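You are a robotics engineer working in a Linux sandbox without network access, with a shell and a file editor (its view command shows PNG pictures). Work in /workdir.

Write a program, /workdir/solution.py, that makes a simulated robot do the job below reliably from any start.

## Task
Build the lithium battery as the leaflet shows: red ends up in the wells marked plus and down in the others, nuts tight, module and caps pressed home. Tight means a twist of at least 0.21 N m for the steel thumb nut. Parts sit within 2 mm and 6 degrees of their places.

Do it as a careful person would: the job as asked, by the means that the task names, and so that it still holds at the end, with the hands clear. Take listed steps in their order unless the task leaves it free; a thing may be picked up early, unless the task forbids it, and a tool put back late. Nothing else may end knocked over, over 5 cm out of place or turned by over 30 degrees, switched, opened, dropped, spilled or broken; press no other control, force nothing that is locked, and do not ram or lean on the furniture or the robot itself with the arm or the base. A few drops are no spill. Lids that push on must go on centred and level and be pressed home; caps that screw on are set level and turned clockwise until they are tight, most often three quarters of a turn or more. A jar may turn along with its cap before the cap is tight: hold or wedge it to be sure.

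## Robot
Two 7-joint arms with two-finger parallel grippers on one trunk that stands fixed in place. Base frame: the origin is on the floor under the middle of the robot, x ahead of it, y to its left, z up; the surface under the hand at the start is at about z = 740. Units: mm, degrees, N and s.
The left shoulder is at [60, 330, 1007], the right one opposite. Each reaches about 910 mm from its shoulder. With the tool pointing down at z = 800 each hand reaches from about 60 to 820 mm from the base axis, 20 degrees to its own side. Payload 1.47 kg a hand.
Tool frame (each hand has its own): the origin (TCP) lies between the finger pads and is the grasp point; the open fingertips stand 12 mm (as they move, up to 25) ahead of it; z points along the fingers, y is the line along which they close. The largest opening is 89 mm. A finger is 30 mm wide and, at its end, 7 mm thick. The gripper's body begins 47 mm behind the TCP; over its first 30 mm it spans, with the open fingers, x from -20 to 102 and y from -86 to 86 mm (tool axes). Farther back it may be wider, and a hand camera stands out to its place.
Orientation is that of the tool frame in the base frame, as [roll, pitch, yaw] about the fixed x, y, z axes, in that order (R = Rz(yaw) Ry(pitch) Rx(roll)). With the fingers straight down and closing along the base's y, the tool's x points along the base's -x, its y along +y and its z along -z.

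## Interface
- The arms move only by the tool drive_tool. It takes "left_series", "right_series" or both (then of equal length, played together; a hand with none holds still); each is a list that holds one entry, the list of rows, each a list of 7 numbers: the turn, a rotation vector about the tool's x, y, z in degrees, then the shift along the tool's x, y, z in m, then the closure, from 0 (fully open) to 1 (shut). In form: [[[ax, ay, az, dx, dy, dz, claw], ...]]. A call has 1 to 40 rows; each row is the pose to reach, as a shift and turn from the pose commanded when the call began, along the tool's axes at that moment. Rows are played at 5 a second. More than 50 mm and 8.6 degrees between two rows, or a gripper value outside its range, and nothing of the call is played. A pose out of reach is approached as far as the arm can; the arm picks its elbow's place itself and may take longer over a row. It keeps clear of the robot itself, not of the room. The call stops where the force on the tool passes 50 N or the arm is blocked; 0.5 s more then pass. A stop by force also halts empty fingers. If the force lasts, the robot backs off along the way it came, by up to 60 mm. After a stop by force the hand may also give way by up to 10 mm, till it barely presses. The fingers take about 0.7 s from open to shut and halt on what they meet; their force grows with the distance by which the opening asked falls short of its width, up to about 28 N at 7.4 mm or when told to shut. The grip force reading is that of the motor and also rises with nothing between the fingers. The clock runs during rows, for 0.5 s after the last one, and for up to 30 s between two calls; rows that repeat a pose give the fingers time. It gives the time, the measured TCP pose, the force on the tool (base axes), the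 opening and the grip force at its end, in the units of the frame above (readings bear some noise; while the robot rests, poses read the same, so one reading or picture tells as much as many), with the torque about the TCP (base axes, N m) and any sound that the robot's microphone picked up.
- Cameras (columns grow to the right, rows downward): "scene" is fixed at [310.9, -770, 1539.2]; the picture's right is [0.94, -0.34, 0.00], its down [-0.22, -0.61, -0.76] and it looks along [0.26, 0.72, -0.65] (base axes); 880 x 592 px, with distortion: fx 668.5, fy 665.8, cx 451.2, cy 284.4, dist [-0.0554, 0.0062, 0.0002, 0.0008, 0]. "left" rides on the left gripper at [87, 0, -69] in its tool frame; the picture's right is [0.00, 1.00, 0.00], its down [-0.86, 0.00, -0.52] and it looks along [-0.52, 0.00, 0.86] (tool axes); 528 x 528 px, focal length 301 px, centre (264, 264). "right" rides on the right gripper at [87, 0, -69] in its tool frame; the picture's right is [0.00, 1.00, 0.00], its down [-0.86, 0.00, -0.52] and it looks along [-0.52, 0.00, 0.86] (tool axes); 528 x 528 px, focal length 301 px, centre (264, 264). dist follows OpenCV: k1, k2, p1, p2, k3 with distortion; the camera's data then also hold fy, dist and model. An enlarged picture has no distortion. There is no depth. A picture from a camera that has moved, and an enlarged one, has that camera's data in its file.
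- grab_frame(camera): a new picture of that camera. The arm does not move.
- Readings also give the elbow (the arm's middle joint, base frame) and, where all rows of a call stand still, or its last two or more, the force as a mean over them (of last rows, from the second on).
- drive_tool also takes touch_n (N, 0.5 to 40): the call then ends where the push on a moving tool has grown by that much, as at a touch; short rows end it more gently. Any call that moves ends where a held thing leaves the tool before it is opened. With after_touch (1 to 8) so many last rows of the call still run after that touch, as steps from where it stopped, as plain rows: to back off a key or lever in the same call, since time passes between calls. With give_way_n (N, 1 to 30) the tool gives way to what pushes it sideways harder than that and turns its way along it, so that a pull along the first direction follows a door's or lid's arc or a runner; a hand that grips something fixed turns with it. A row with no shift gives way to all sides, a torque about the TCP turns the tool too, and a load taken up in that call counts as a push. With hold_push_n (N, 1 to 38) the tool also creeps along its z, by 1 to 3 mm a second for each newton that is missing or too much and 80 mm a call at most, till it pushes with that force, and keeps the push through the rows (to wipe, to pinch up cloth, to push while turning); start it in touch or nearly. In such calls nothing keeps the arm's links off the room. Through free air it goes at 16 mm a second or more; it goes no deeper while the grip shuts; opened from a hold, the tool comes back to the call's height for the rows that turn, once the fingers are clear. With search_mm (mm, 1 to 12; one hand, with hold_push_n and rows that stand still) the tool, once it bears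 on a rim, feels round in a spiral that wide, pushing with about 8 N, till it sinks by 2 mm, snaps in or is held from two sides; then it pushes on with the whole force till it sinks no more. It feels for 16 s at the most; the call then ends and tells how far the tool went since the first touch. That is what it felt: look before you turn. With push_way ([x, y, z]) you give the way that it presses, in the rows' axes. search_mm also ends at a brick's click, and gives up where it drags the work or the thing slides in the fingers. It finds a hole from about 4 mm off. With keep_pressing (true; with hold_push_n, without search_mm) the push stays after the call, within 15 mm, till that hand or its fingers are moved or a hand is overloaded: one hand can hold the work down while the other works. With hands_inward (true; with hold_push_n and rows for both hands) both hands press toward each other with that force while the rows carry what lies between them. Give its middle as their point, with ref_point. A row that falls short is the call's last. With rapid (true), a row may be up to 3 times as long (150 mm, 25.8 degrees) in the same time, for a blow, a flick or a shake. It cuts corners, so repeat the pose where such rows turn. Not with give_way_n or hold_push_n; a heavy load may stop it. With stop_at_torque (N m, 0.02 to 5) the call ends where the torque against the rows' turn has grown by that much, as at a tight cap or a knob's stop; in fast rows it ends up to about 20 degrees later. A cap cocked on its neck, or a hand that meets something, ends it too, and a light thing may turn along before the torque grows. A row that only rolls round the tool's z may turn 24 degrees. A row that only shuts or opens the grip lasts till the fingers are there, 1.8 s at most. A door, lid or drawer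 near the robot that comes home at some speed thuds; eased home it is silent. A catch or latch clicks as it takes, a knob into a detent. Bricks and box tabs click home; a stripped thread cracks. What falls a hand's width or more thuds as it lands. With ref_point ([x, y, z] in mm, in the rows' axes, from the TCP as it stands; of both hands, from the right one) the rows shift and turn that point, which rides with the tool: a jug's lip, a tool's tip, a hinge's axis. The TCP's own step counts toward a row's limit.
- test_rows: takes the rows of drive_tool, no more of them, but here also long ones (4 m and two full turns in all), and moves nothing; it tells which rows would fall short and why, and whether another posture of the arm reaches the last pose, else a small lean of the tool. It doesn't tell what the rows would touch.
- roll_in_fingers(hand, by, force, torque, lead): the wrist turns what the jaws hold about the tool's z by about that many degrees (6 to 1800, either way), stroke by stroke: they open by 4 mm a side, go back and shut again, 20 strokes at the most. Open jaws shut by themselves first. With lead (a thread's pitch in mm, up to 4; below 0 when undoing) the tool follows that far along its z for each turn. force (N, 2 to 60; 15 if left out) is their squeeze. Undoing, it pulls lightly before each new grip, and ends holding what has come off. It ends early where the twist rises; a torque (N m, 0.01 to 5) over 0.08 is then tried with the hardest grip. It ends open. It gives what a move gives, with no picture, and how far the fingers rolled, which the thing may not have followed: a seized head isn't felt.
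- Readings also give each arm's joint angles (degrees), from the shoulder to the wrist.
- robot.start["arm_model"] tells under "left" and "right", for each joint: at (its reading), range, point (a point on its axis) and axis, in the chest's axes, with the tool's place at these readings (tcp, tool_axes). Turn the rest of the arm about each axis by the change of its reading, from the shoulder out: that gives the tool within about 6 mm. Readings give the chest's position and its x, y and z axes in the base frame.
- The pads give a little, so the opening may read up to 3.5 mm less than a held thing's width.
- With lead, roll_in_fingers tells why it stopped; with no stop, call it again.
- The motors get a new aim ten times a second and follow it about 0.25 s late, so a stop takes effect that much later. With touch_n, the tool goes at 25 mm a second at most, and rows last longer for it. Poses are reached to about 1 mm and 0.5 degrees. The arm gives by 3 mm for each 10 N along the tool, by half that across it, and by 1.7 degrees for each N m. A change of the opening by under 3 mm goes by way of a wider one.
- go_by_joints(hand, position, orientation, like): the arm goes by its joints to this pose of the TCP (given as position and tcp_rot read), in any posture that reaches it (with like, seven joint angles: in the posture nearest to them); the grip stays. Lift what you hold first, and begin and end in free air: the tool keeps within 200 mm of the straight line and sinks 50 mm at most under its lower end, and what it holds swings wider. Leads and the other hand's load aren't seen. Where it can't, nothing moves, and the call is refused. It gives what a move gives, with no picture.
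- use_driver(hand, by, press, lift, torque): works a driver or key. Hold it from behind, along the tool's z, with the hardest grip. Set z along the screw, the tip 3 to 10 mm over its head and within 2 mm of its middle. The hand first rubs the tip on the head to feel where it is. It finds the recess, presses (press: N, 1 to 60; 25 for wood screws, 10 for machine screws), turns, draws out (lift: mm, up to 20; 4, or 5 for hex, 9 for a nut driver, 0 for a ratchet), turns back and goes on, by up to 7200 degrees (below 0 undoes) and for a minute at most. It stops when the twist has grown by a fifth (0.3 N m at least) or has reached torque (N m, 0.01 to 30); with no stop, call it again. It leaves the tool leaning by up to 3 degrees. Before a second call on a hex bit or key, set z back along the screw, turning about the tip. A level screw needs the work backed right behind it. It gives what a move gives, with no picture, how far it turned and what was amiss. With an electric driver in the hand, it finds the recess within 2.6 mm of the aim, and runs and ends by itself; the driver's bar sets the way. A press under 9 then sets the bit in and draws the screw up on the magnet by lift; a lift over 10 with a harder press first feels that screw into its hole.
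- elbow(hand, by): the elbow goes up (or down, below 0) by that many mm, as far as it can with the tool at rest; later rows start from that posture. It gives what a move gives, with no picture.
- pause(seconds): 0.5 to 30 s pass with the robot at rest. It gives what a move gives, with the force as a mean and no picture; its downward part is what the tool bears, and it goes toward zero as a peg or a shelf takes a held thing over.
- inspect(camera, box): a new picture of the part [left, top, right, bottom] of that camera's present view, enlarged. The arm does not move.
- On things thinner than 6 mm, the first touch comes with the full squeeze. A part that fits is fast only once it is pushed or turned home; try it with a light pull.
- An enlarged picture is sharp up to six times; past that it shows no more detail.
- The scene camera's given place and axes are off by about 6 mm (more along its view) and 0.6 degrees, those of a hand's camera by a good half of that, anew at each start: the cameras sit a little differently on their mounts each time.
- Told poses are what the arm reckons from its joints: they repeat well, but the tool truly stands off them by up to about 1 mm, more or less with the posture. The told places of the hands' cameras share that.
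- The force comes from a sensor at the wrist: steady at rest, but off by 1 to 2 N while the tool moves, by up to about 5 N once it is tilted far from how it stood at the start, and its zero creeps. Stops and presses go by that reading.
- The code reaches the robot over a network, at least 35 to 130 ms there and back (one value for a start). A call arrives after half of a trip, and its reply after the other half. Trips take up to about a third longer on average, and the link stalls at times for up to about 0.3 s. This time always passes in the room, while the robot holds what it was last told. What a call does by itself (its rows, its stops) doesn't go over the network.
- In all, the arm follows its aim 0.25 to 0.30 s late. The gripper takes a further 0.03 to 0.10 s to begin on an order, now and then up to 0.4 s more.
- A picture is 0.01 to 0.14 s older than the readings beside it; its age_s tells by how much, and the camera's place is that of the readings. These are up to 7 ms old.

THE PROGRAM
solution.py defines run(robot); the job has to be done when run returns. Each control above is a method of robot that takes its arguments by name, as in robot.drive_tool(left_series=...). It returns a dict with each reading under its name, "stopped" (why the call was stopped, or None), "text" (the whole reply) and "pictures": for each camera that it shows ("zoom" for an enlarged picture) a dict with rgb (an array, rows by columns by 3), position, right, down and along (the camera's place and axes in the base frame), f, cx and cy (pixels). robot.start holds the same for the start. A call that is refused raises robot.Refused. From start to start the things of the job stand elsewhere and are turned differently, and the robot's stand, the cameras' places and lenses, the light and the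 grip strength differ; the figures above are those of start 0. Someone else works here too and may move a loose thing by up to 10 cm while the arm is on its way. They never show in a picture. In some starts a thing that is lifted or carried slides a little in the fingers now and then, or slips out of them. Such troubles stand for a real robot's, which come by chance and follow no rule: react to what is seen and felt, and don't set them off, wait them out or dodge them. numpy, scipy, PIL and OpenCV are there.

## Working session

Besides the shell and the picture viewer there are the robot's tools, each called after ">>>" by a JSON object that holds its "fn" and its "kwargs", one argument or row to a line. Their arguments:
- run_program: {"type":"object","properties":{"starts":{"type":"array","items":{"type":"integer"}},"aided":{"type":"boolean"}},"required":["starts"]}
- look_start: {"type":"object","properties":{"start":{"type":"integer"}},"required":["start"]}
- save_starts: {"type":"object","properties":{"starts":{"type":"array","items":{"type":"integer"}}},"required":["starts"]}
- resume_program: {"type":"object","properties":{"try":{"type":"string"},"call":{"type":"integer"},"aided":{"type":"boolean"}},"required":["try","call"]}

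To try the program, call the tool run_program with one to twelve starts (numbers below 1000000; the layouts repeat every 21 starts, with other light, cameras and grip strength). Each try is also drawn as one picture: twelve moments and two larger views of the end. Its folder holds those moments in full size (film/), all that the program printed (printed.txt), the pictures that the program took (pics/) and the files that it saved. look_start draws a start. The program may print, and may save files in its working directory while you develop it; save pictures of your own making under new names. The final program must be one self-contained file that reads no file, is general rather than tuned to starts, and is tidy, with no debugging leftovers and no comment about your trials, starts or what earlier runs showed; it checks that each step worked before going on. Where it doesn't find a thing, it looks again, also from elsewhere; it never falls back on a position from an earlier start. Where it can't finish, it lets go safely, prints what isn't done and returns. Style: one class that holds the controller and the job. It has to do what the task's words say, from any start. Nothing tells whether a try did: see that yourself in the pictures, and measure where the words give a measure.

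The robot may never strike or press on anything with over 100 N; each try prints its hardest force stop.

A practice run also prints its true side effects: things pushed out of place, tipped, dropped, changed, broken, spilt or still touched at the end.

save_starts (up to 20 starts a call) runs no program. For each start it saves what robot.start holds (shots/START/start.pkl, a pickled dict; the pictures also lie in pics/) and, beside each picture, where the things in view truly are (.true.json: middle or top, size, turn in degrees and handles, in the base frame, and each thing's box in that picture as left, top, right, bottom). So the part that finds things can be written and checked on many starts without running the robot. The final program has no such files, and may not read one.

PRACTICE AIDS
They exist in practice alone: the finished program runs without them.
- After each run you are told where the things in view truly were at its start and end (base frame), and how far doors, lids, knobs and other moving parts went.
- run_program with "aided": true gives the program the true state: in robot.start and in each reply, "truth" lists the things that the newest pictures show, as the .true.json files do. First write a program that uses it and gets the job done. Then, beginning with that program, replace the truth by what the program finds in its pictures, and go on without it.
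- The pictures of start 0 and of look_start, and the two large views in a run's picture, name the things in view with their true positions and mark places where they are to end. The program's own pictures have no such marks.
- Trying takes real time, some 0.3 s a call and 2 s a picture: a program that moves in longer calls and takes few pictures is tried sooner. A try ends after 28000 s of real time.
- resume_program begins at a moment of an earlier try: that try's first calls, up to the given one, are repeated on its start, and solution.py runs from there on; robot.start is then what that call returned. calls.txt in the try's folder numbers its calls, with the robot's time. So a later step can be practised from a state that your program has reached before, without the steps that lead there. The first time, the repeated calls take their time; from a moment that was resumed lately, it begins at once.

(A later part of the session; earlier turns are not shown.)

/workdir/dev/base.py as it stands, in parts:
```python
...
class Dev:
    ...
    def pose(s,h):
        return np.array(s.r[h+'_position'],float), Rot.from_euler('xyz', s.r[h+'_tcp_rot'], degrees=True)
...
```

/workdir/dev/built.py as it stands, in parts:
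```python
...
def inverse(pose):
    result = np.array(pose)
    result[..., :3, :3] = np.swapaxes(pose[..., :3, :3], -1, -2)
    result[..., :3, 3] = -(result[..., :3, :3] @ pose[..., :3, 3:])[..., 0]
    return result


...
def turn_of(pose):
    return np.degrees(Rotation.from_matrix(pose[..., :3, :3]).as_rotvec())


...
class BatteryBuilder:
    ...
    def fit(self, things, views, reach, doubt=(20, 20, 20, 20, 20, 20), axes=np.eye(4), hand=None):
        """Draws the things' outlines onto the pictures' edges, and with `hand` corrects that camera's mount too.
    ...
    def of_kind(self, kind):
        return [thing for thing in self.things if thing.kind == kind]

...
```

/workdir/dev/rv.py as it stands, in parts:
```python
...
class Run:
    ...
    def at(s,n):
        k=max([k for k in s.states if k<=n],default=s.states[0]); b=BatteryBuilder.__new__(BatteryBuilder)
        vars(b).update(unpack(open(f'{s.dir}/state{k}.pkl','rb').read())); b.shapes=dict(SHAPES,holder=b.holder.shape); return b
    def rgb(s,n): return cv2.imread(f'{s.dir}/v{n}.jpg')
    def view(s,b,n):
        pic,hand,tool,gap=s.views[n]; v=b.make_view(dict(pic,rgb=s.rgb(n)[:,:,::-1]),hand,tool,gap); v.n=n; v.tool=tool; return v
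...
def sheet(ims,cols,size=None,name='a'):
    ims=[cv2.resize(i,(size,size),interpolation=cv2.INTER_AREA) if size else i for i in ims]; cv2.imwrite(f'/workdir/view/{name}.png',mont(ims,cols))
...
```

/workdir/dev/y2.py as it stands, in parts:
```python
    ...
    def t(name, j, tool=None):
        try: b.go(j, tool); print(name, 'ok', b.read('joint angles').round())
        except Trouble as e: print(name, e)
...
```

```bash
cd /workdir; grep -n "^==\|^!!" runs/021_start12/trace.txt | tail -22; awk '/== tighten/{c++} c>=1' runs/021_start12/trace.txt | cut -c1-150 | sed -n 1,75p
```

```text
393:== bring nut call 469 t730 done 28
403:!! RECOVER the nut is not where it was
404:== recover call 481 t783 done 28
445:== run_down  call 546 t899 done 29
471:== tighten  call 575 t959 done 30
526:!! RECOVER the nut does not get tight
527:== recover call 631 t1069 done 30
559:== tighten  call 686 t1141 done 31
574:== tighten  call 702 t1170 done 32
589:== bring module call 718 t1196 done 33
615:== bring black cap call 749 t1238 done 34
616:!! RECOVER no way was found to bring the black cap to its place
617:== recover call 749 t1238 done 34
625:!! RECOVER no way was found to bring the black cap to its place
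626:== recover call 778 t1293 done 34
634:!! RECOVER no way was found to bring the black cap to its place
635:== recover call 807 t1352 done 34
643:!! RECOVER no way was found to bring the black cap to its place
644:== recover call 836 t1409 done 34
652:!! RECOVER no way was found to bring the black cap to its place
653:== recover call 865 t1465 done 34
661:== end call 894 t1522 done 34
== tighten  call 575 t959 done 30
  #576 t965 r go_by [ 586.3 -176.   919.5] g37.2 F[ 0.2 -1.  -0.9] Mz-0.01   
  #580 t971 r go_by [ 586.7 -176.   919.5] g37.2 F[ 0.4 -0.4 -0.6] Mz-0.01   
    follow holder True q0.95 n586 d[-0.  -0.1  0.2] r[-0.3 -0.   0. ] at [585.8 -39.3 751.2] v[578, 579, 582]
    follow lid True q0.90 n493 d[0.  0.  0.2] r[-0.1 -0.1  0. ] at [585.8 -39.  822.4] v[578, 579, 582]
    follow nut True q0.92 n212 d[-0.2 -0.2 -1.7] r[ 0.1 -0.   0. ] at [ 586.2 -176.1  848.1] v[578, 579, 582]
GAUGE [ 586.25 -176.07  848.14] gap 0.76
  #584 t974 r drive1 [ 586.1 -176.   892.8] g37.2 F[ 0.5 -0.5 -0.7] Mz-0.01   
  #585 t976 r drive6 [ 586.4 -175.8  871. ] g37.2 F[ 0.6 -0.7 -0.7] Mz-0.01 {'touch_n': 4}  
  #586 t984 r drive31 [ 586.1 -175.7  870.2] g28.0 F[-2.   0.2 -0.5] Mz0.03 {'stop_at_torque': 0.1}  
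  #587 t988 r drive11 [ 586.6 -175.6  870.6] g37.2 F[-0.2 -0.7 -0.5] Mz0.00   
  #588 t998 r drive31 [ 586.1 -175.6  869.7] g27.2 F[-0.1  0.1 -0.9] Mz-0.06 {'stop_at_torque': 0.1} STOP 
  #589 t1002 r drive11 [ 586.4 -175.2  870.3] g36.8 F[ 0.4 -0.4 -0.5] Mz-0.01   
  #590 t1004 r drive4 [ 586.  -175.6  869.9] g28.0 F[-0.1 -0.3 -1.3] Mz0.05 {'stop_at_torque': 0.5}  
  #591 t1005 r drive4 [ 586.  -175.6  869.8] g28.0 F[ 0.3 -0.6 -0.8] Mz0.04 {'stop_at_torque': 0.5}  
  #592 t1007 r drive4 [ 586.  -175.6  869.8] g28.0 F[ 0.6 -0.8 -0.7] Mz0.06 {'stop_at_torque': 0.5}  
  #593 t1009 r drive4 [ 586.  -175.6  869.8] g28.0 F[ 0.5 -0.7 -0.9] Mz0.06 {'stop_at_torque': 0.5}  
  #594 t1010 r drive4 [ 586.  -175.6  869.8] g28.0 F[ 0.2 -0.3 -1.2] Mz0.05 {'stop_at_torque': 0.5}  
  #595 t1012 r drive4 [ 586.  -175.6  869.8] g28.0 F[ 0.2  0.  -0.9] Mz0.07 {'stop_at_torque': 0.5}  
  #596 t1013 r drive4 [ 586.1 -175.6  869.8] g28.0 F[ 0.2 -0.5 -1.1] Mz0.05 {'stop_at_torque': 0.5}  
  #597 t1015 r drive4 [ 586.1 -175.6  869.8] g28.0 F[ 0.5 -0.7 -0.6] Mz0.06 {'stop_at_torque': 0.5}  
  #598 t1016 r drive4 [ 586.1 -175.6  869.8] g28.0 F[ 0.  -0.3 -0.7] Mz0.04 {'stop_at_torque': 0.5}  
  #599 t1018 r drive4 [ 586.1 -175.6  869.8] g28.0 F[ 0.3 -0.7 -0.9] Mz0.07 {'stop_at_torque': 0.5}  
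  #600 t1020 r drive4 [ 586.1 -175.8  869.9] g28.0 F[ 0.4 -0.1 -0.6] Mz0.07 {'stop_at_torque': 0.5}  
  #601 t1021 r drive4 [ 586.1 -175.8  869.9] g28.0 F[ 0.2 -0.3 -0.8] Mz0.06 {'stop_at_torque': 0.5}  
  #602 t1023 r drive4 [ 586.1 -175.8  869.9] g28.0 F[ 0.4 -0.4 -0.8] Mz0.10 {'stop_at_torque': 0.5}  
  #603 t1024 r drive4 [ 586.1 -175.8  869.9] g28.0 F[ 0.6 -0.6 -1.3] Mz0.05 {'stop_at_torque': 0.5}  
  #604 t1026 r drive4 [ 586.1 -175.8  869.9] g28.0 F[ 0.4 -0.5 -0.8] Mz0.08 {'stop_at_torque': 0.5}  
  #605 t1027 r drive4 [ 586.1 -175.8  869.9] g28.0 F[ 0.4 -0.6 -0.8] Mz0.07 {'stop_at_torque': 0.5}  
  #606 t1029 r drive4 [ 586.2 -175.8  869.9] g28.0 F[ 0.4 -0.8 -0.8] Mz0.08 {'stop_at_torque': 0.5}  
  #607 t1031 r drive4 [ 586.2 -175.8  869.9] g28.0 F[ 0.7 -0.6 -1.1] Mz0.11 {'stop_at_torque': 0.5}  
  #608 t1032 r drive4 [ 586.2 -175.8  869.9] g28.0 F[ 0.3 -0.7 -0.7] Mz0.07 {'stop_at_torque': 0.5}  
  #609 t1034 r drive4 [ 586.2 -175.8  869.8] g28.0 F[ 0.6 -0.1 -0.5] Mz0.13 {'stop_at_torque': 0.5}  
  #610 t1035 r drive4 [ 586.2 -175.8  869.8] g28.0 F[ 0.4 -0.5 -1.2] Mz0.08 {'stop_at_torque': 0.5}  
  #611 t1037 r drive4 [ 586.2 -175.8  869.8] g28.0 F[ 0.4 -0.5 -1. ] Mz0.12 {'stop_at_torque': 0.5}  
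  #612 t1038 r drive4 [ 586.3 -175.7  869.8] g28.0 F[ 0.9 -0.7 -1. ] Mz0.10 {'stop_at_torque': 0.5}  
  #613 t1040 r drive4 [ 586.3 -175.8  869.8] g27.6 F[ 0.  -0.6 -0.9] Mz0.14 {'stop_at_torque': 0.5}  
  #614 t1042 r drive4 [ 586.3 -175.8  869.8] g27.6 F[ 0.2 -0.7 -1. ] Mz0.11 {'stop_at_torque': 0.5}  
  #615 t1043 r drive4 [ 586.3 -175.8  869.8] g27.2 F[ 0.3 -0.7 -0.7] Mz0.04 {'stop_at_torque': 0.5}  
  #616 t1045 r drive4 [ 586.3 -175.8  869.8] g27.2 F[ 0.8 -0.7 -0.8] Mz0.13 {'stop_at_torque': 0.5}  
  #617 t1046 r drive4 [ 586.3 -175.8  869.8] g27.2 F[ 0.9 -1.  -0.8] Mz0.14 {'stop_at_torque': 0.5}  
  #618 t1048 r drive4 [ 586.3 -175.8  869.8] g27.2 F[ 0.3 -0.5 -0.9] Mz0.15 {'stop_at_torque': 0.5}  
  #619 t1049 r drive4 [ 586.4 -175.8  869.8] g27.2 F[ 0.1 -0.6 -0.7] Mz0.11 {'stop_at_torque': 0.5}  
  #620 t1051 r drive4 [ 586.4 -175.9  869.8] g27.2 F[ 0.3 -0.5 -1. ] Mz0.18 {'stop_at_torque': 0.5}  
  #621 t1054 r drive4 [ 586.4 -175.9  869.8] g27.2 F[ 1.2 -0.6 -1. ] Mz0.19 {'stop_at_torque': 0.5}  
  #622 t1055 r drive4 [ 586.4 -175.9  869.8] g26.8 F[ 0.5 -0.9 -1. ] Mz0.13 {'stop_at_torque': 0.5}  
  #623 t1057 r drive4 [ 586.4 -175.9  869.7] g27.2 F[ 0.7 -1.1 -0.8] Mz0.27 {'stop_at_torque': 0.5}  
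  #624 t1059 r drive4 [ 586.4 -175.9  869.7] g27.2 F[ 0.1 -0.9 -0.8] Mz0.16 {'stop_at_torque': 0.5}  
  #625 t1060 r drive4 [ 586.4 -175.9  869.7] g27.2 F[ 0.7 -0.6 -1.1] Mz0.14 {'stop_at_torque': 0.5}  
  #626 t1062 r drive4 [ 586.4 -176.   869.7] g27.2 F[ 0.4  0.  -1. ] Mz0.26 {'stop_at_torque': 0.5}  
  #627 t1064 r drive4 [ 586.4 -176.   869.7] g27.2 F[ 0.  -1.1 -0.7] Mz0.20 {'stop_at_torque': 0.5}  
  #628 t1065 r drive4 [ 586.4 -176.   869.7] g27.2 F[-0.4 -1.2 -0.5] Mz0.25 {'stop_at_torque': 0.5}  
  #629 t1067 r drive4 [ 586.4 -176.   869.7] g27.2 F[ 0.5 -0.7 -0.7] Mz0.29 {'stop_at_torque': 0.5}  
  #630 t1068 r drive1 [ 586.4 -176.1  869.6] g37.6 F[ 0.  -0.4 -1.2] Mz-0.01   
  #631 t1069 r drive2 [ 586.9 -176.5  914.4] g37.6 F[-0.1 -0.4 -0.9] Mz-0.01   
!! RECOVER the nut does not get tight
== recover call 631 t1069 done 30
  #632 t1072 r go_by [ 553.3 -208.4 1172.6] g37.6 F[ 0.4 -0.1 -0.8] Mz0.01   
  #639 t1079 r go_by [ 567.9 -311.3 1172.3] g37.2 F[ 0.2 -0.6 -1.5] Mz0.00   
  #646 t1084 r go_by [ 339.7 -362.7 1169.8] g37.6 F[ 0.6 -0.4 -1.3] Mz-0.01   
  #647 t1087 l go_by [ 574.   226.6 1173.7] g36.8 F[-0.1  0.5  0.6] Mz-0.04   
  #654 t1093 l go_by [ 544.3  128.5 1173.3] g36.8 F[-0.5  0.9  0.8] Mz0.00   
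    follow holder True q0.92 n2098 d[-0.6  1.  -0.1] r[-0.1 -0.  -0.1] at [585.2 -38.3 750.9] v[634, 635, 636]
survey {}
  #661 t1099 l go_by [ 339.8  363.4 1169.7] g36.8 F[0.  0.3 0.3] Mz-0.01   
  #662 t1102 r go_by [ 585.8 -174.5  919. ] g37.6 F[ 0.5 -0.5 -0.9] Mz-0.02   
  #666 t1108 r go_by [ 585.2 -175.1  918.9] g37.6 F[ 0.6 -0.9 -1.5] Mz-0.02   
    follow holder True q0.98 n577 d[ 0.2 -0.7 -0.1] r[ 0. -0.  0.] at [585.4 -39.  750.9] v[664, 665, 668]
    follow lid True q0.91 n496 d[ 0.1 -0.  -0.4] r[-0.1 -0.  -0.1] at [585.5 -39.1 821.5] v[664, 665, 668]
    follow nut True q0.90 n216 d[ 0.3  0.1 -2.6] r[-0. -0. -0.] at [ 586.2 -176.   846.2] v[664, 665, 668]
GAUGE [ 586.19 -176.01  846.19] gap 0.61
  #670 t1112 r drive1 [ 586.5 -175.8  891.6] g37.6 F[ 0.7 -0.4 -1.2] Mz-0.02   
  #671 t1114 r drive6 [ 586.5 -175.6  868.6] g37.6 F[ 0.5 -0.8 -0.6] Mz-0.01 {'touch_n': 4}  
  #672 t1116 r drive31 [ 586.6 -176.2  868.3] g27.6 F[ 1.7 -1.3 -1.3] Mz-0.07 {'stop_at_torque': 0.1} STOP 
  #673 t1117 r drive2 [ 586.3 -175.3  869. ] g37.2 F[ 0.4 -0.4 -1.2] Mz-0.02   
```

```bash
cd /workdir; awk '/== bring divider/{c++} c>=1' runs/021_start9/trace.txt | cut -c1-190 | sed -n 1,50p; echo; awk '/== bring divider/{c++} c>=1' runs/021_start1/trace.txt | cut -c1-190 | sed -n 1,36p
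```

```text
== bring divider call 379 t674 done 24
PLAN divider right final=True cost1.5 [ 519. -238.  784.]->[586. -39. 799.] lean 0/0 w2 grip[ 0.  -0.  37.4] 0.2s
  #380 t677 l go_by [ 339.3  363.1 1170.1] g42.1 F[ 0.2 -0.4 -0.6] Mz0.00   
  #381 t679 r drive1 [ 339.9 -363.1 1170.2] g10.0 F[-0.3  0.   0.3] Mz-0.01   
  #382 t682 r go_by [ 518.7 -238.8  955.3] g10.0 F[ 0.3  0.3 -0.1] Mz-0.01   
    follow divider True q0.96 n148 d[ 0.4 -0.3 -0. ] r[-0.  -0.   0.1] at [ 519.7 -238.5  784. ] v[384, 385]
  #386 t686 r drive3 [ 519.6 -239.2  852.1] g10.0 F[-0.6  0.4  0.7] Mz-0.01   
  #387 t689 r drive8 [ 519.9 -238.6  821.2] g10.0 F[0.  0.2 0.3] Mz-0.01 {'touch_n': 4}  
  #388 t690 r drive1 [ 520.  -238.7  821.1] g1.9 F[-0.4 -0.1  0.2] Mz-0.03   
  #389 t692 r drive4 [ 519.7 -238.5  955.7] g1.9 F[-0.5  0.3 -0.1] Mz-0.02   
  #390 t695 r go_by [586.6 -38.2 955.3] g1.9 F[-0.6  0.3 -0.3] Mz0.00   
    follow divider True q0.81 n72 d[-0.5  0.   0. ] r[-0.7  0.6  0.1] at [586.1 -39.  918.5] v[392, 393]
    follow holder True q0.86 n728 d[-1.4 -0.1  0. ] r[ 0.  0. -0.] at [584.8 -38.9 751. ] v[392, 393]
  #394 t698 r drive2 [584.6 -39.5 880.1] g1.9 F[-0.5  0.5 -0.5] Mz0.00   
    follow divider True q0.91 n70 d[-0.2  0.8  0. ] r[-0.2  0.4 -0.2] at [584.3 -38.7 843.4] v[396, 397]
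    follow holder True q0.92 n476 d[ 0.1 -0.4  0. ] r[-0.   0.  -0.1] at [584.9 -39.4 751. ] v[396, 397]
  #398 t703 r drive5 [584.8 -39.7 859.6] g1.9 F[-2.6  0.2 -0.8] Mz0.21 {'touch_n': 4}  
  #399 t706 r drive9 [585.5 -37.8 857.2] g1.9 F[-3.9  1.7  6.7] Mz0.21   
  #400 t708 r drive5 [585.2 -36.5 843.9] g1.9 F[-2.  -0.7  0.5] Mz0.09 {'touch_n': 7} STOP 
!! RECOVER the divider does not go into its slots
== recover call 400 t708 done 24
  #401 t711 r drive3 [583.5 -35.1 953.9] g1.9 F[-0.4  0.  -0.3] Mz0.00   
  #402 t715 r go_by [ 519.1 -238.7  955. ] g1.9 F[-0.3  0.1  0.2] Mz0.00   
    follow divider True q0.75 n35 d[-0.1 -0.2 -0. ] r[ 0.2  0.3 -0.1] at [ 520.  -238.8  917.9] v[404]
  #405 t718 r drive3 [ 518.2 -237.3  853.4] g1.9 F[-0.5  0.4 -0.5] Mz0.01   
  #406 t719 r drive9 [ 519.3 -237.3  849.4] g1.9 F[0.  0.5 0.5] Mz-0.01 {'touch_n': 4} STOP 
  #407 t721 r drive1 [ 518.9 -237.4  849.3] g10.0 F[-0.3  0.4 -0.2] Mz-0.01   
  #408 t722 r drive2 [ 518.1 -236.4  910. ] g10.0 F[-0.6  0.2  0.2] Mz-0.01   
  #409 t724 r go_by [ 633.  -249.  1163.1] g10.0 F[-0.5  0.1  0.6] Mz-0.01   
  #416 t731 r go_by [ 542.  -292.8 1177. ] g10.0 F[1.3 1.1 2.3] Mz0.11   
  #423 t738 r go_by [ 339.5 -362.3 1170.3] g10.0 F[-0.3  0.   0.1] Mz0.00   
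  #424 t740 l go_by [ 629.1  155.  1162.4] g42.1 F[ 0.4 -0.4 -0.7] Mz0.02   
  #431 t746 l go_by [ 529.2  153.7 1177.1] g42.1 F[ 0.8 -0.4 -0.8] Mz0.13   
    follow divider True q0.66 n328 d[-2.7 -1.4 -0. ] r[ 0.  -0.  -0.1] at [ 517.9 -238.9  812.3] v[411, 412, 413]
    follow holder True q0.76 n2657 d[0.5 0.9 0.1] r[ 0.1  0.  -0.2] at [585.4 -38.4 751.1] v[411, 412, 413]
survey {}
PLAN divider right final=True cost1.5 [ 518. -239.  812.]->[585. -38. 799.] lean 0/0 w2 grip[ 0.  -0.  37.4] 0.2s
  #438 t755 l go_by [ 340.3  362.8 1170.5] g42.1 F[ 0.3 -0.4 -0.6] Mz0.02   
  #439 t757 r go_by [ 518.1 -238.5  955. ] g10.0 F[-0.5  0.1  0. ] Mz0.00   
    follow divider True q0.63 n134 d[ 0.  -0.3  0. ] r[-0.  0. -0.] at [ 517.9 -239.2  812.3] v[441, 442]
  #443 t760 r drive2 [ 518.6 -238.9  881.3] g10.0 F[0.  0.2 0.5] Mz-0.02   
  #444 t763 r drive8 [ 518.1 -238.7  849.5] g10.0 F[-0.4  0.1  0.2] Mz0.00 {'touch_n': 4}  
  #445 t764 r drive1 [ 518.1 -238.8  849.5] g0.0 F[-0.3 -0.2  0.3] Mz-0.01   
  #446 t766 r drive3 [ 518.3 -238.5  955.1] g0.0 F[-0.3  0.4  0.2] Mz-0.02   
  #447 t768 r go_by [585.7 -37.9 955. ] g0.0 F[-0.6  0.3  0.5] Mz-0.01   
    follow divider False q0.06 n74 d[0. 0. 0.] r[0. 0. 0.] at [585.7 -38.1 917.7] v[449, 450]
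    follow divider False q0.07 n74 d[0. 0. 0.] r[0. 0. 0.] at [585.7 -38.1 917.7] v[449, 450]
    follow holder True q0.86 n734 d[-0.5 -0.3  0. ] r[0.  0.  0.2] at [584.8 -38.8 751. ] v[449, 450]
  #451 t771 r drive2 [584.8 -37.8 879.5] g0.0 F[-0.7  0.1 -0.3] Mz-0.01   
    follow divider False q0.08 n74 d[0. 0. 0.] r[0. 0. 0.] at [585.1 -38.1 842.8] v[453, 454]

== bring divider call 373 t650 done 24
PLAN divider right final=True cost1.5 [ 519. -241.  784.]->[584. -39. 799.] lean 0/0 w2 grip[ 0.  -0.  37.4] 0.2s
  #374 t654 l go_by [ 339.8  363.2 1169.9] g41.9 F[-0.6  0.3 -0.4] Mz-0.02   
  #375 t655 r drive1 [ 339.6 -362.4 1170.2] g10.1 F[-0.6  0.2 -0.6] Mz-0.02   
  #376 t658 r go_by [ 519.2 -241.6  955.6] g10.1 F[-0.3  0.  -0.5] Mz-0.02   
    follow divider True q0.84 n108 d[ 0.8  1.3 -0. ] r[-0.  -0.  -0.3] at [ 519.9 -239.2  784. ] v[378, 379]
  #380 t662 r drive3 [ 519.8 -239.3  852.2] g10.1 F[-0.4 -0.2  0.2] Mz-0.02   
  #381 t665 r drive8 [ 519.8 -238.4  821.8] g10.1 F[-0.4  0.  -0.3] Mz-0.02 {'touch_n': 4}  
  #382 t666 r drive1 [ 519.8 -238.7  821.7] g2.0 F[-0.3 -0.2 -0.2] Mz0.00   
  #383 t668 r drive4 [ 519.1 -238.9  956.1] g2.0 F[-0.5  0.  -1.1] Mz-0.03   
  #384 t671 r go_by [584.4 -38.9 955.6] g2.0 F[-0.6  0.2 -0.9] Mz-0.01   
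    follow divider False q0.66 n74 d[0. 0. 0.] r[0. 0. 0.] at [584.3 -39.3 917.9] v[386, 387]
    follow divider False q0.56 n72 d[0. 0. 0.] r[0. 0. 0.] at [584.3 -39.3 917.9] v[386, 387]
    follow holder True q0.85 n712 d[ 1.5 -0.3  0. ] r[-0.  0. -0.] at [585.8 -39.7 751. ] v[386, 387]
  #388 t674 r drive2 [585.4 -39.7 881.5] g2.0 F[-0.3  0.1 -0.7] Mz-0.03   
    follow divider False q0.59 n74 d[0. 0. 0.] r[0. 0. 0.] at [585.1 -39.6 843.4] v[390, 391]
    follow divider False q0.48 n74 d[0. 0. 0.] r[0. 0. 0.] at [585.1 -39.6 843.4] v[390, 391]
    follow holder True q0.81 n480 d[-0.2 -0.4  0. ] r[-0.   0.  -0.1] at [585.5 -40.1 751. ] v[390, 391]
  #392 t678 r drive6 [585.6 -39.  859.7] g2.0 F[-1.1  0.1 -0.6] Mz0.04 {'touch_n': 4}  
  #393 t681 r drive9 [585.6 -39.5 851.8] g2.0 F[-0.6  0.1 -0.5] Mz-0.01   
  #394 t684 r drive5 [585.6 -39.7 830.6] g2.0 F[-2.4  0.3  1.2] Mz-0.02 {'touch_n': 7}  
  #395 t686 r drive1 [585.7 -39.7 829.5] g10.1 F[-0.4  0.2  0.1] Mz-0.02   
  #396 t687 r drive3 [585.8 -39.5 909.8] g10.1 F[-0.5  0.2 -0.4] Mz-0.02   
    follow holder True q0.84 n523 d[0.1 0.1 0. ] r[-0.  0.  0.] at [585.6 -40.  751. ] v[398, 399]
    follow divider False q0.47 n134 d[0. 0. 0.] r[0. 0. 0.] at [585.7 -40.  793. ] v[398, 399]
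    follow divider False q0.48 n134 d[0. 0. 0.] r[0. 0. 0.] at [585.7 -40.  793. ] v[398, 399]
!! RECOVER the divider does not sit in its place
== recover call 399 t689 done 24
  #400 t692 r go_by [ 633.5 -251.6 1161.7] g10.1 F[-0.6 -0.2  0.1] Mz-0.03   
  #407 t699 r go_by [ 542.2 -293.2 1176.4] g10.1 F[-0.7 -0.2 -0.2] Mz-0.08   
  #414 t705 r go_by [ 339.8 -362.7 1170.5] g10.1 F[-0.4  0.3 -0.3] Mz-0.01   
  #415 t708 l go_by [ 630.2  154.9 1162.6] g41.9 F[-0.6  0.3 -0.7] Mz-0.02   
  #422 t718 l go_by [ 529.7  153.9 1177.2] g41.9 F[-0.8 -0.1 -0.6] Mz-0.08   
    follow divider False q0.48 n370 d[0. 0. 0.] r[0. 0. 0.] at [585.7 -40.  793. ] v[402, 403, 404]
    follow holder True q0.79 n2772 d[-0.3  0.3  0.1] r[0.1 0.  0.2] at [585.3 -39.7 751.1] v[402, 403, 404]
    search divider v[402, 403, 404] 35.8s: 
```

```bash
cd /workdir/dev; python3 - <<'E'
from rv import *
r=Run('021_1'); b=r.at(399)
d=b.of_kind('divider')[0]; print(d.pose.round(2))
ims=[]
for n in (398,399,404,405,411,412):
    v=r.view(b,n); t=Record(**vars(d))
    ims.append(r.rgb(n))
    b.fit([t],[v],4,(3,3,0.3,2,4,2)); print(n,t.quality,t.seen,(t.pose-d.pose)[:3,3].round(1),turn_of(t.pose@inverse(d.pose)).round(1))
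sheet(ims,3,500)
E
```

```text
[[ -1.    -0.     0.   585.65]
 [  0.    -1.     0.   -40.  ]
 [  0.     0.     1.   793.02]
 [  0.     0.     0.     1.  ]]
398 0.9181640327371481 28 [ 1.7 -0.6  0. ] [ 0.1 -0.7  0.2]
399 0.6361370955401587 57 [0.9 0.2 0. ] [-0.1  0.1  0.2]
404 0.0 0 [0. 0. 0.] [0. 0. 0.]
405 0.0 0 [0. 0. 0.] [0. 0. 0.]
411 0.0 0 [0. 0. 0.] [0. 0. 0.]
412 0.0 0 [0. 0. 0.] [0. 0. 0.]
```

View /workdir/view/a.png

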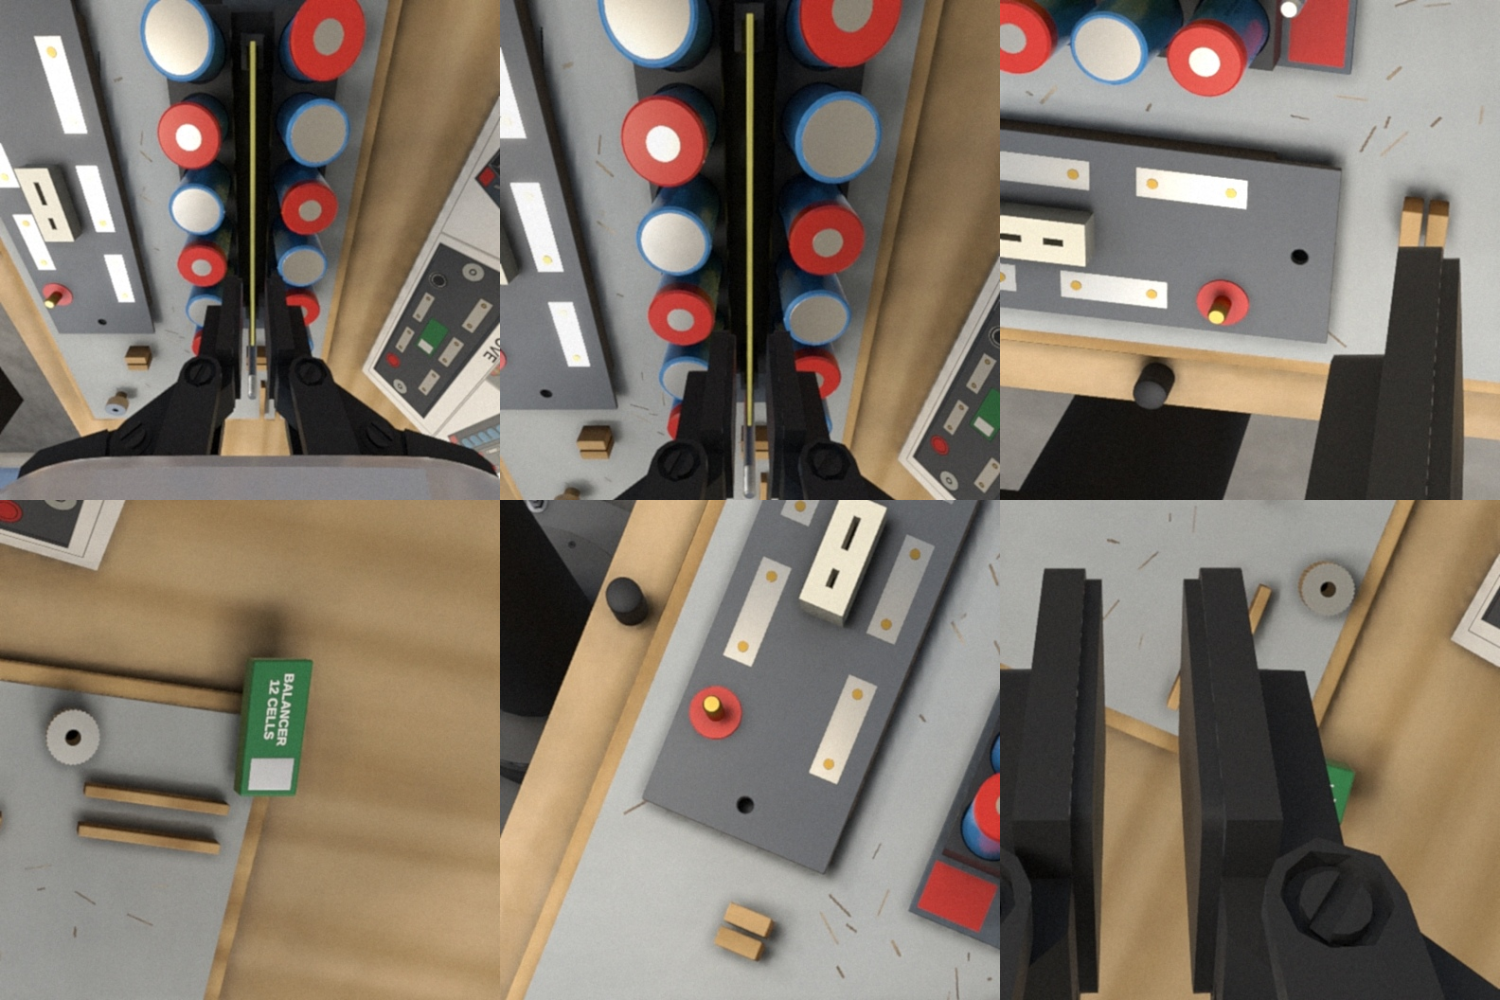

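```bash
cd /workdir; for s in 0 1 2 4 6 9 10 12 16 19; do echo "--- $s"; awk '/== bring divider/{c++} /== bring lid|!! RECOVER/{if(c)exit} c>=1' runs/021_start$s/trace.txt | grep -A30 "g[012]\.[0-9] F" | grep "follow\|touch_n\|drive9\|drive8" | cut -c1-125 | sed 's/ v\[.*//; s/{.*//; s/    follow //'; done
```

```text
--- 0
--- 1
divider False q0.66 n74 d[0. 0. 0.] r[0. 0. 0.] at [584.3 -39.3 917.9]
divider False q0.56 n72 d[0. 0. 0.] r[0. 0. 0.] at [584.3 -39.3 917.9]
holder True q0.85 n712 d[ 1.5 -0.3  0. ] r[-0.  0. -0.] at [585.8 -39.7 751. ]
divider False q0.59 n74 d[0. 0. 0.] r[0. 0. 0.] at [585.1 -39.6 843.4]
divider False q0.48 n74 d[0. 0. 0.] r[0. 0. 0.] at [585.1 -39.6 843.4]
holder True q0.81 n480 d[-0.2 -0.4  0. ] r[-0.   0.  -0.1] at [585.5 -40.1 751. ]
  #392 t678 r drive6 [585.6 -39.  859.7] g2.0 F[-1.1  0.1 -0.6] Mz0.04 
  #393 t681 r drive9 [585.6 -39.5 851.8] g2.0 F[-0.6  0.1 -0.5] Mz-0.01   
  #394 t684 r drive5 [585.6 -39.7 830.6] g2.0 F[-2.4  0.3  1.2] Mz-0.02 
holder True q0.84 n523 d[0.1 0.1 0. ] r[-0.  0.  0.] at [585.6 -40.  751. ]
divider False q0.47 n134 d[0. 0. 0.] r[0. 0. 0.] at [585.7 -40.  793. ]
divider False q0.48 n134 d[0. 0. 0.] r[0. 0. 0.] at [585.7 -40.  793. ]
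--- 2
divider True q0.73 n36 d[-0.  0.  0.] r[ 0.  -0.  -0.2] at [535.2 -87.7 917.7]
holder True q0.88 n720 d[ 0.2 -1.6  0. ] r[0.  0.  0.1] at [535.3 -89.4 751. ]
divider None q0.87 n16 d[0. 0. 0.] r[0. 0. 0.] at [535.2 -89.6 842.9]
holder True q0.91 n460 d[-0.1 -0.1  0. ] r[-0.  0. -0.] at [535.2 -89.4 751. ]
  #439 t709 r drive6 [535.1 -88.4 858.8] g2.2 F[-0.5 -0.4 -0.7] Mz0.01 
  #441 t714 r drive5 [534.9 -88.9 829.9] g2.2 F[-0.5  1.4  2.6] Mz-0.01 
holder True q0.91 n509 d[-0.  -0.2  0. ] r[-0.  0. -0.] at [535.2 -89.6 751. ]
divider True q0.61 n108 d[0.5 0.2 0. ] r[0.1 0.1 0.1] at [535.6 -89.4 793. ]
--- 4
divider True q0.98 n32 d[ 0.4 -0.  -0. ] r[-0.   0.2 -0.2] at [635.  -39.4 918. ]
holder True q0.90 n696 d[0.7 0.8 0. ] r[0.  0.  0.1] at [634.9 -38.7 751. ]
divider True q0.98 n32 d[ 0.1 -0.   0. ] r[0.  0.1 0.1] at [634.6 -38.6 843.2]
holder True q0.88 n450 d[ 0.3 -0.2  0.1] r[ 0.  0. -0.] at [635.2 -38.9 751.1]
  #392 t563 r drive5 [634.2 -38.5 859.2] g2.0 F[-0.1 -0.1 -0.2] Mz0.01 
  #393 t565 r drive9 [634.8 -38.4 851.1] g2.0 F[ 0.1  0.  -0.2] Mz0.01   
  #394 t567 r drive5 [635.  -38.6 830.5] g2.0 F[-1.3 -0.9  2.1] Mz0.01 
holder True q0.90 n504 d[-0.1  0.2  0. ] r[ 0.  0. -0.] at [635.2 -38.7 751. ]
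divider True q0.61 n128 d[-0.9  0.2 -0. ] r[0.4 0.1 0. ] at [634.3 -38.5 793. ]
--- 6
divider False q0.64 n38 d[0. 0. 0.] r[0. 0. 0.] at [536.  -88.2 918.2]
divider False q0.66 n34 d[0. 0. 0.] r[0. 0. 0.] at [536.  -88.2 918.2]
holder True q0.84 n716 d[-0.1 -0.3  0. ] r[0.  0.  0.3] at [535.6 -88.5 751. ]
divider False q0.64 n38 d[0. 0. 0.] r[0. 0. 0.] at [536.2 -88.4 843. ]
divider False q0.62 n34 d[0. 0. 0.] r[0. 0. 0.] at [536.2 -88.4 843. ]
holder True q0.89 n481 d[ 0.3 -0.3  0. ] r[-0. -0.  0.] at [535.9 -88.8 751. ]
  #459 t750 r drive6 [536.1 -88.2 859.7] g2.1 F[-0.3  0.5 -0.5] Mz0.03 
  #461 t755 r drive5 [535.7 -88.8 830.5] g2.1 F[-0.5  0.4  1.7] Mz0.00 
holder True q0.88 n542 d[-0.1  0.1  0. ] r[ 0.  -0.  -0.1] at [535.9 -88.6 751. ]
divider None q1.00 n4 d[0. 0. 0.] r[0. 0. 0.] at [535.9 -88.6 793. ]
divider True q0.87 n134 d[0.4 0.2 0.1] r[-0.1 -3.1 -0. ] at [536.2 -88.4 793.1]
--- 9
divider True q0.81 n72 d[-0.5  0.   0. ] r[-0.7  0.6  0.1] at [586.1 -39.  918.5]
holder True q0.86 n728 d[-1.4 -0.1  0. ] r[ 0.  0. -0.] at [584.8 -38.9 751. ]
divider True q0.91 n70 d[-0.2  0.8  0. ] r[-0.2  0.4 -0.2] at [584.3 -38.7 843.4]
holder True q0.92 n476 d[ 0.1 -0.4  0. ] r[-0.   0.  -0.1] at [584.9 -39.4 751. ]
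  #398 t703 r drive5 [584.8 -39.7 859.6] g1.9 F[-2.6  0.2 -0.8] Mz0.21 
  #399 t706 r drive9 [585.5 -37.8 857.2] g1.9 F[-3.9  1.7  6.7] Mz0.21   
  #400 t708 r drive5 [585.2 -36.5 843.9] g1.9 F[-2.  -0.7  0.5] Mz0.09 
--- 10
divider False q0.67 n78 d[0. 0. 0.] r[0. 0. 0.] at [585.2 -89.5 917.2]
divider False q0.69 n76 d[0. 0. 0.] r[0. 0. 0.] at [585.2 -89.5 917.2]
holder True q0.84 n746 d[-1.3  1.6  0. ] r[-0.   0.  -0.1] at [584.  -88.5 751. ]
divider False q0.63 n38 d[0. 0. 0.] r[0. 0. 0.] at [584.  -87.8 842.5]
divider False q0.72 n76 d[0. 0. 0.] r[0. 0. 0.] at [584.  -87.8 842.5]
holder True q0.86 n490 d[0.1 0.2 0. ] r[-0.   0.  -0.1] at [584.  -88.2 751. ]
  #369 t461 r drive6 [584.  -87.5 859.3] g2.1 F[-1.8  0.  -0.3] Mz0.13 
  #370 t463 r drive9 [583.9 -88.2 851.8] g2.1 F[-1.1 -0.8  0.4] Mz0.06   
  #371 t465 r drive5 [583.8 -88.5 830.5] g2.1 F[-3.8 -0.7  2.9] Mz0.14 
holder True q0.87 n565 d[-0.1  0.   0. ] r[-0.1  0.  -0. ] at [583.9 -88.2 751. ]
divider False q0.50 n134 d[0. 0. 0.] r[0. 0. 0.] at [583.9 -88.1 793. ]
divider True q0.50 n134 d[0.7 0.6 1.4] r[0.6 0.4 0.1] at [584.6 -87.5 794.4]
--- 12
divider True q0.95 n36 d[ 0.1  0.  -0. ] r[-0.   0.1  0.2] at [585.3 -37.1 918.2]
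holder True q0.88 n719 d[ 1.7 -2.1  0.1] r[ 0.   0.  -0.1] at [586.3 -39.4 751.1]
divider True q0.92 n36 d[0.4 0.  0. ] r[ 0.1  0.2 -0.1] at [586.4 -39.9 843.3]
holder True q0.89 n466 d[0.4 0.  0.1] r[ 0. -0.  0.] at [586.7 -39.4 751.1]
  #367 t524 r drive5 [585.9 -40.1 860.4] g2.0 F[ 0.5 -0.6 -0.8] Mz-0.03 
  #369 t528 r drive5 [586.3 -38.7 830.8] g2.0 F[-0.2  0.   0.5] Mz-0.04 
holder True q0.88 n531 d[ 0.  -0.   0.1] r[ 0.  -0.  -0.1] at [586.7 -39.4 751.1]
divider True q0.62 n108 d[0.5 0.6 0. ] r[-0.1  0.1  0.3] at [587.2 -38.8 793.1]
--- 16
divider True q0.95 n38 d[ 0.4 -0.  -0. ] r[-0.   0.2 -0.2] at [485.2 -38.4 917.7]
holder True q0.89 n720 d[ 1.7 -1.5  0. ] r[-0.   0.  -0.1] at [486.4 -39.6 751. ]
divider True q0.91 n38 d[0.3 0.3 0. ] r[-0.1  0.2  0. ] at [486.3 -39.6 843. ]
holder True q0.91 n486 d[-0.1  0.2  0. ] r[-0.  0. -0.] at [486.3 -39.5 751. ]
  #354 t552 r drive5 [485.6 -39.4 859.1] g1.9 F[-0.1  0.6 -0.8] Mz0.00 
  #356 t557 r drive5 [485.9 -39.4 830.4] g1.9 F[-0.1  1.   1.8] Mz0.01 
holder True q0.90 n550 d[ 0.  -0.1  0. ] r[-0.  0. -0.] at [486.3 -39.6 751. ]
divider True q0.87 n128 d[-0.5  0.2  0. ] r[-0.5  1.8 -0. ] at [485.8 -39.3 793. ]
--- 19
```

```bash
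cd /workdir/dev; cat off.py t5.py u4.py t10.py both.sh fake.py | cut -c1-260
```

```text
"""offline harness"""
import sys; sys.path.insert(0,'/workdir/dev')
from ds import *
import time
src=''.join(open(f).read() for f in sorted(glob.glob('/workdir/src/*.py')))
open('/workdir/dev/built.py','w').write(src)
from built import *
def toolof(d):
    p,r=d['tcp'][d['hand']]; F=np.eye(4); F[:3,:3]=Rotation.from_euler('xyz',r,degrees=True).as_matrix(); F[:3,3]=p; return F
def bare():
    b=BatteryBuilder.__new__(BatteryBuilder); b.mount={h:np.eye(4) for h in HANDS}; b.things=[]; return b
def mk(b,d,gap=88.8):
    v=b.make_view(d,d['hand'],toolof(d),gap); v.name=d['name']; return v
def thing(kind,pose): return Record(kind=kind,shape=SHAPES[kind],pose=pose)
def show(b,v,things,gamma=.7):
    im=(255*(np.clip(np.nan_to_num(np.exp(v.image)-10,nan=90),0,255)/255)**gamma).astype('B')[:,:,::-1].copy()
    for t in things:
        m=b.unhidden(t,v,b.things)
        if not m.any(): continue
        P,O,off,st,px=b.match_edges(t,v,.8,m)
        uv=b.pixels(v,placed(inverse(b.camera(v)),P)); ok=st*(abs(off)<.45+1.2*px)>.5
        for u,o in zip(uv,ok): cv2.circle(im,tuple((u*16).astype(int).tolist()),20,(0,255,0) if o else (255,0,255),-1,cv2.LINE_AA,4)
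    return im
def desc(t): return f"{t.kind} {t.pose[:3,3]} {turn_of(t.pose)} q{t.quality:.2f} n{t.seen}"
def rigid(F): return np.r_[F[:3,3],turn_of(F)]
from tune import *
def nice(t):
    P=t.pose; return f"{t.kind[:3]}({P[0,3]:.0f},{P[1,3]:.0f},{P[2,3]-740:.0f}) t{angle_between(P[:3,2],Z):.0f} q{t.quality:.1f}"
def survey(l):
    b=restore(l); D=data(l); T=b.of_kind('tray')[0]; out=[]
    VL=[mk(b,D[n]) for n in D if n.startswith('left_zone')]
    VR=[mk(b,D[n]) for n in D if n.startswith('right_zone') and n!='right_zone1_full']
    tm=[]
    for kind,V,c,r,n in (('divider',VR,(10,-200),110,1),('cell',VL+VR,(20,200),(290,330),12),('module',VR,(20,-200),(290,330),1),('red cap',VR,(20,-200),(290,330),1),('black cap',VR,(20,-200),(290,330),1),('nut',VR,(20,-200),(290,330),2)):
        t0=time.time(); F=b.search(kind,V,placed(T.pose,np.r_[c,0.])[:2],r,n); tm.append(time.time()-t0)
        tr=[t for t in truth(l) if kind in t['name'].split()[-1]]
        if kind=='cell':
            bad=[]
            for t in tr:
                e=[length(f.pose[:3,3]-t['centre'])+abs(angle_between(f.pose[:3,2],Z)-t['tilt'])/5 for f in F]
                if min(e)>4: bad.append((t['tilt'],round(float(min(e)),1)))
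            out.append(f"cells {len(F)} minq {min(f.quality for f in F):.2f} {bad or ''}")
        else:
            for f in F: out.append(f'd{f.quality:.1f}' if kind=='divider' else nice(f)+(' e%.1f/%.0f'%min((length(f.pose[:3,3]-t['centre']),t['tilt']) for t in tr) if tr else ''))
            if len(F)<n: out.append('MISSING '+kind)
    print(l,np.array(tm).round(0),' | '.join(out),flush=True)
    pickle.dump([(t.kind,t.pose) for t in b.things],open(f'/workdir/dev/sv{l}.pkl','wb'))
    return b,D
if __name__=='__main__':
    for l in map(int,sys.argv[1:]): survey(l)
from rv import *
ims=[]
for name,p in (('021_12',(651,-305,762)),('021_19',(700,-352,762))):
    r=Run(name); b=r.at(0); views=[r.view(b,n) for n in sorted(r.views) if 33<=n<=60]
    b.things=[t for t in b.things if t.kind!='nut']; t=thing('nut',shifted(p)); b.fit([t],views,3,RESTING); print(desc(t),len(views))
    known=[placed(t.pose,c) for t in b.things for c in t.shape.corners[13*(t.kind=='tray'):]]; un=[b.blanked(v,known) for v in views]
    m=SHAPES['nut']; spots=np.array([[*t.pose[:2,3],751.]])+lattice((-2,0,2),(-2,0,2),[0]); turns=m.rests.copy(); turns[:,2,3]=-spun(turns,m.hull)[...,2].min(1)
    print('cue',b.stands_out(m,spots+12*Z,un).round(2),'ev',b.evidence(m,turns,spots,un,2.8).max(1).round(2))
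    k=0
    for v,u in zip(views,un):
        uv=b.pixels(v,placed(inverse(b.camera(v)),t.pose[:3,3]))
        if (uv>0).all() and (uv<528).all() and k<5:
            im=np.pad(show(b,u,[]),((50,50),(50,50),(0,0))); x,y=uv.astype(int)+50; ims.append(im[y-50:y+50,x-50:x+50]); k+=1
    ims+=[0*ims[0]]*(5-k)
sheet(ims,5,240)
from t8 import *
from model import ARM_MODEL
import os
FAST=os.environ.get('FAST')
def ready(l):
    b=surveyed(l); b.arms={h:arm_of(ARM_MODEL[h],shifted(1007.1*Z)) for h in HANDS}; b.failures=[]; b.working='left'
    b.walls=b.of_kind('tray')[0].pose[:2,3]+(430,575); return b
def sim(l,verbose=False):
    b=ready(l); H=b.of_kind('holder')[0]; out=[]; T0=time.time(); n=0
    seats=SEATS; pend=True
    for kind,seat in seats:
        goal=raised(H.pose@seat,6*(kind=='divider')); s=[]
        if kind=='cell':
            F=Record(kind='holder',pose=H.pose,shape=joined(SHAPES['holder'],SHAPES['lid'],shifted(71*Z)))
            for t in [t for t in b.things if t.kind in ('nut','module','red cap','black cap') and not hasattr(t,'ok')]:
                fut=b.efforts(t.kind,t.pose,relief_of([F]+[u for u in b.things if u is not t and u.kind not in ('cell','lid','divider')]))[0].min()
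                if fut<4: t.ok=1; continue
                try: m=b.plan([t],H.pose@dict(SEATS)[t.kind],ahead=[F]); t.pose=m.end; out.append(f'EARLY {t.kind} {fut:.1f} {m.cost:.1f}')
                except Trouble: out.append('later')
        for k in range(6):
            C=b.of_kind(kind); t0=time.time()
            if not C: m=Record(thing=None); break
            if kind=='cell' and FAST: m=Record(thing=C[0]); break
            try: m=b.plan(C,goal,[(20*((t.pose[2,2]*goal[2,2]<.9) if goal[2,2]<0 else t.pose[2,2]<-.9)+3*(abs(placed(inverse(H.pose),t.pose[:3,3])[:2])>(170,200)).any())*(kind=='cell') for t in C])
            except Trouble as e: s.append('NOWAY'); m=Record(thing=C[0]); break
            b.working=m.hand; n+=1; A,B=m.start@m.grip,m.end@m.grip
            hold=[c for w in PINCHES[kind] for g,c in zip(w.grips,w.costs) if g is m.grip or np.array_equal(g,m.grip)][0]
            s.append(f"{m.hand[0]}{angle_between(A[:3,2],-Z):.0f}/{angle_between(B[:3,2],-Z):.0f}"+(f"w{m.way.width:.0f}" if len(PINCHES[kind])>1 and m.way is not PINCHES[kind][0] else '')+(f"h{hold:.1f}" if hold>.7 else '')+(f"[{time.time()-t0:.0f}s]" if time
            if verbose: print(kind,s[-1],m.start[:3,3],m.end[:3,3],m.cost,postures(b.arms[m.hand],A),postures(b.arms[m.hand],B))
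            if m.final: break
            m.thing.pose=m.end
        b.things=[t for t in b.things if t is not m.thing]; H.shape=joined(H.shape,SHAPES[kind],seat)
        if s not in (['l0/0'],['r0/0'],[]): out.append((kind[:3]+':')*(kind!='cell')+'>'.join(s))
    print(l,H.pose[:2,3].round(),n,'moves %.0fs'%(time.time()-T0),' '.join(out),flush=True)
if __name__=='__main__':
    for l in map(int,sys.argv[1:]): sim(l,len(sys.argv)==2)
#!/bin/bash
export OMP_NUM_THREADS=1 OPENBLAS_NUM_THREADS=1
python3 $1 0 1 2 3 4 5 6 7 8 9 10 > /tmp/a.txt 2>&1 &  sleep 1.5; python3 $1 11 12 13 14 15 16 17 18 19 20 > /tmp/b.txt 2>&1; wait; cat /tmp/a.txt /tmp/b.txt
"""kinematic smoke test: no vision, no physics"""
from rv import *
import built
class Fake:
    class Refused(Exception): pass
    def __init__(s,b): s.b=b; s.T={h:tool_of(b.arms[h],b.arms[h].rest) for h in HANDS}; s.gap={h:88.9 for h in HANDS}; s.n=0; s.m=0; s.q={}
    def reply(s,stopped=None,text=''):
        r=dict(stopped=stopped,text=text,time_s=s.n); s.n+=1
        for h in HANDS:
            r.update({h+'_position':s.T[h][:3,3],h+'_tcp_rot':Rotation.from_matrix(s.T[h][:3,:3]).as_euler('xyz',degrees=True),h+'_ft_force':[0,0,0],h+'_moment':[0,0,s.m],h+'_finger_gap':s.gap[h],h+'_joint angles':postures(s.b.arms[h],s.T[h])})
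        return r
    def pause(s,seconds): return s.reply()
    def go_by_joints(s,hand,position,orientation,like):
        s.T[hand]=shifted(position); s.T[hand][:3,:3]=Rotation.from_euler('xyz',orientation,degrees=True).as_matrix(); return s.reply()
    def drive_tool(s,**k):
        import json; json.dumps(k)
        h=s.b.hand; rows=np.array(k[h+'_series'][0]); assert 1<=len(rows)<=40,len(rows)
        d=np.diff(np.r_[np.zeros((1,7)),rows],axis=0); assert length(d[:,3:6]).max()<.05 and length(d[:,:3]).max()<(24 if not rows[:,:2].any() else 8.6),d
        s.T[h]=s.T[h]@frame(rows[-1,:3],rows[-1,3:6]*1000); s.gap[h]=max(88.9*(1-rows[-1,6]),getattr(s.b,'_w',0))
        s.m=s.m+.1 if 'stop_at_torque' in k else 0
        return s.reply('stop' if k.get('touch_n')==3 or k.get('stop_at_torque')==.1 else None)
class B(BatteryBuilder):
    def look(s,*a): return None
    def follow(s,t,*a,**k): t.quality=1; t.seen=99; return True
    def examine(s,t): t.examined=True; return t
    def plan(s,*a,**k): m=super().plan(*a,**k); s._w=m.way.width; return m
    def gauge_nut(s,seat):
        c,g=super().gauge_nut(seat); s._g=4-getattr(s,'_g',0); return c,s._g
    def recover(s,t): raise RuntimeError(t)
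    def find_station(s): pass
    def survey(s): pass
def load(run,n):
    r=Run(run); b=r.at(n); b.__class__=B; b.robot=Fake(b); b.readings=b.robot.reply(); b.bias={h:np.zeros(3) for h in HANDS}; b.aimed=dict(b.robot.T); from model import ARM_MODEL; b.arms={h:arm_of(ARM_MODEL[h],shifted(1007.1*Z)) for h in HANDS}; b.settled=True
if __name__=='__main__':
    b=load('018',814); b.done=b.steps()[:24]; b.build(); print(b.done[24:],b.robot.n)
```

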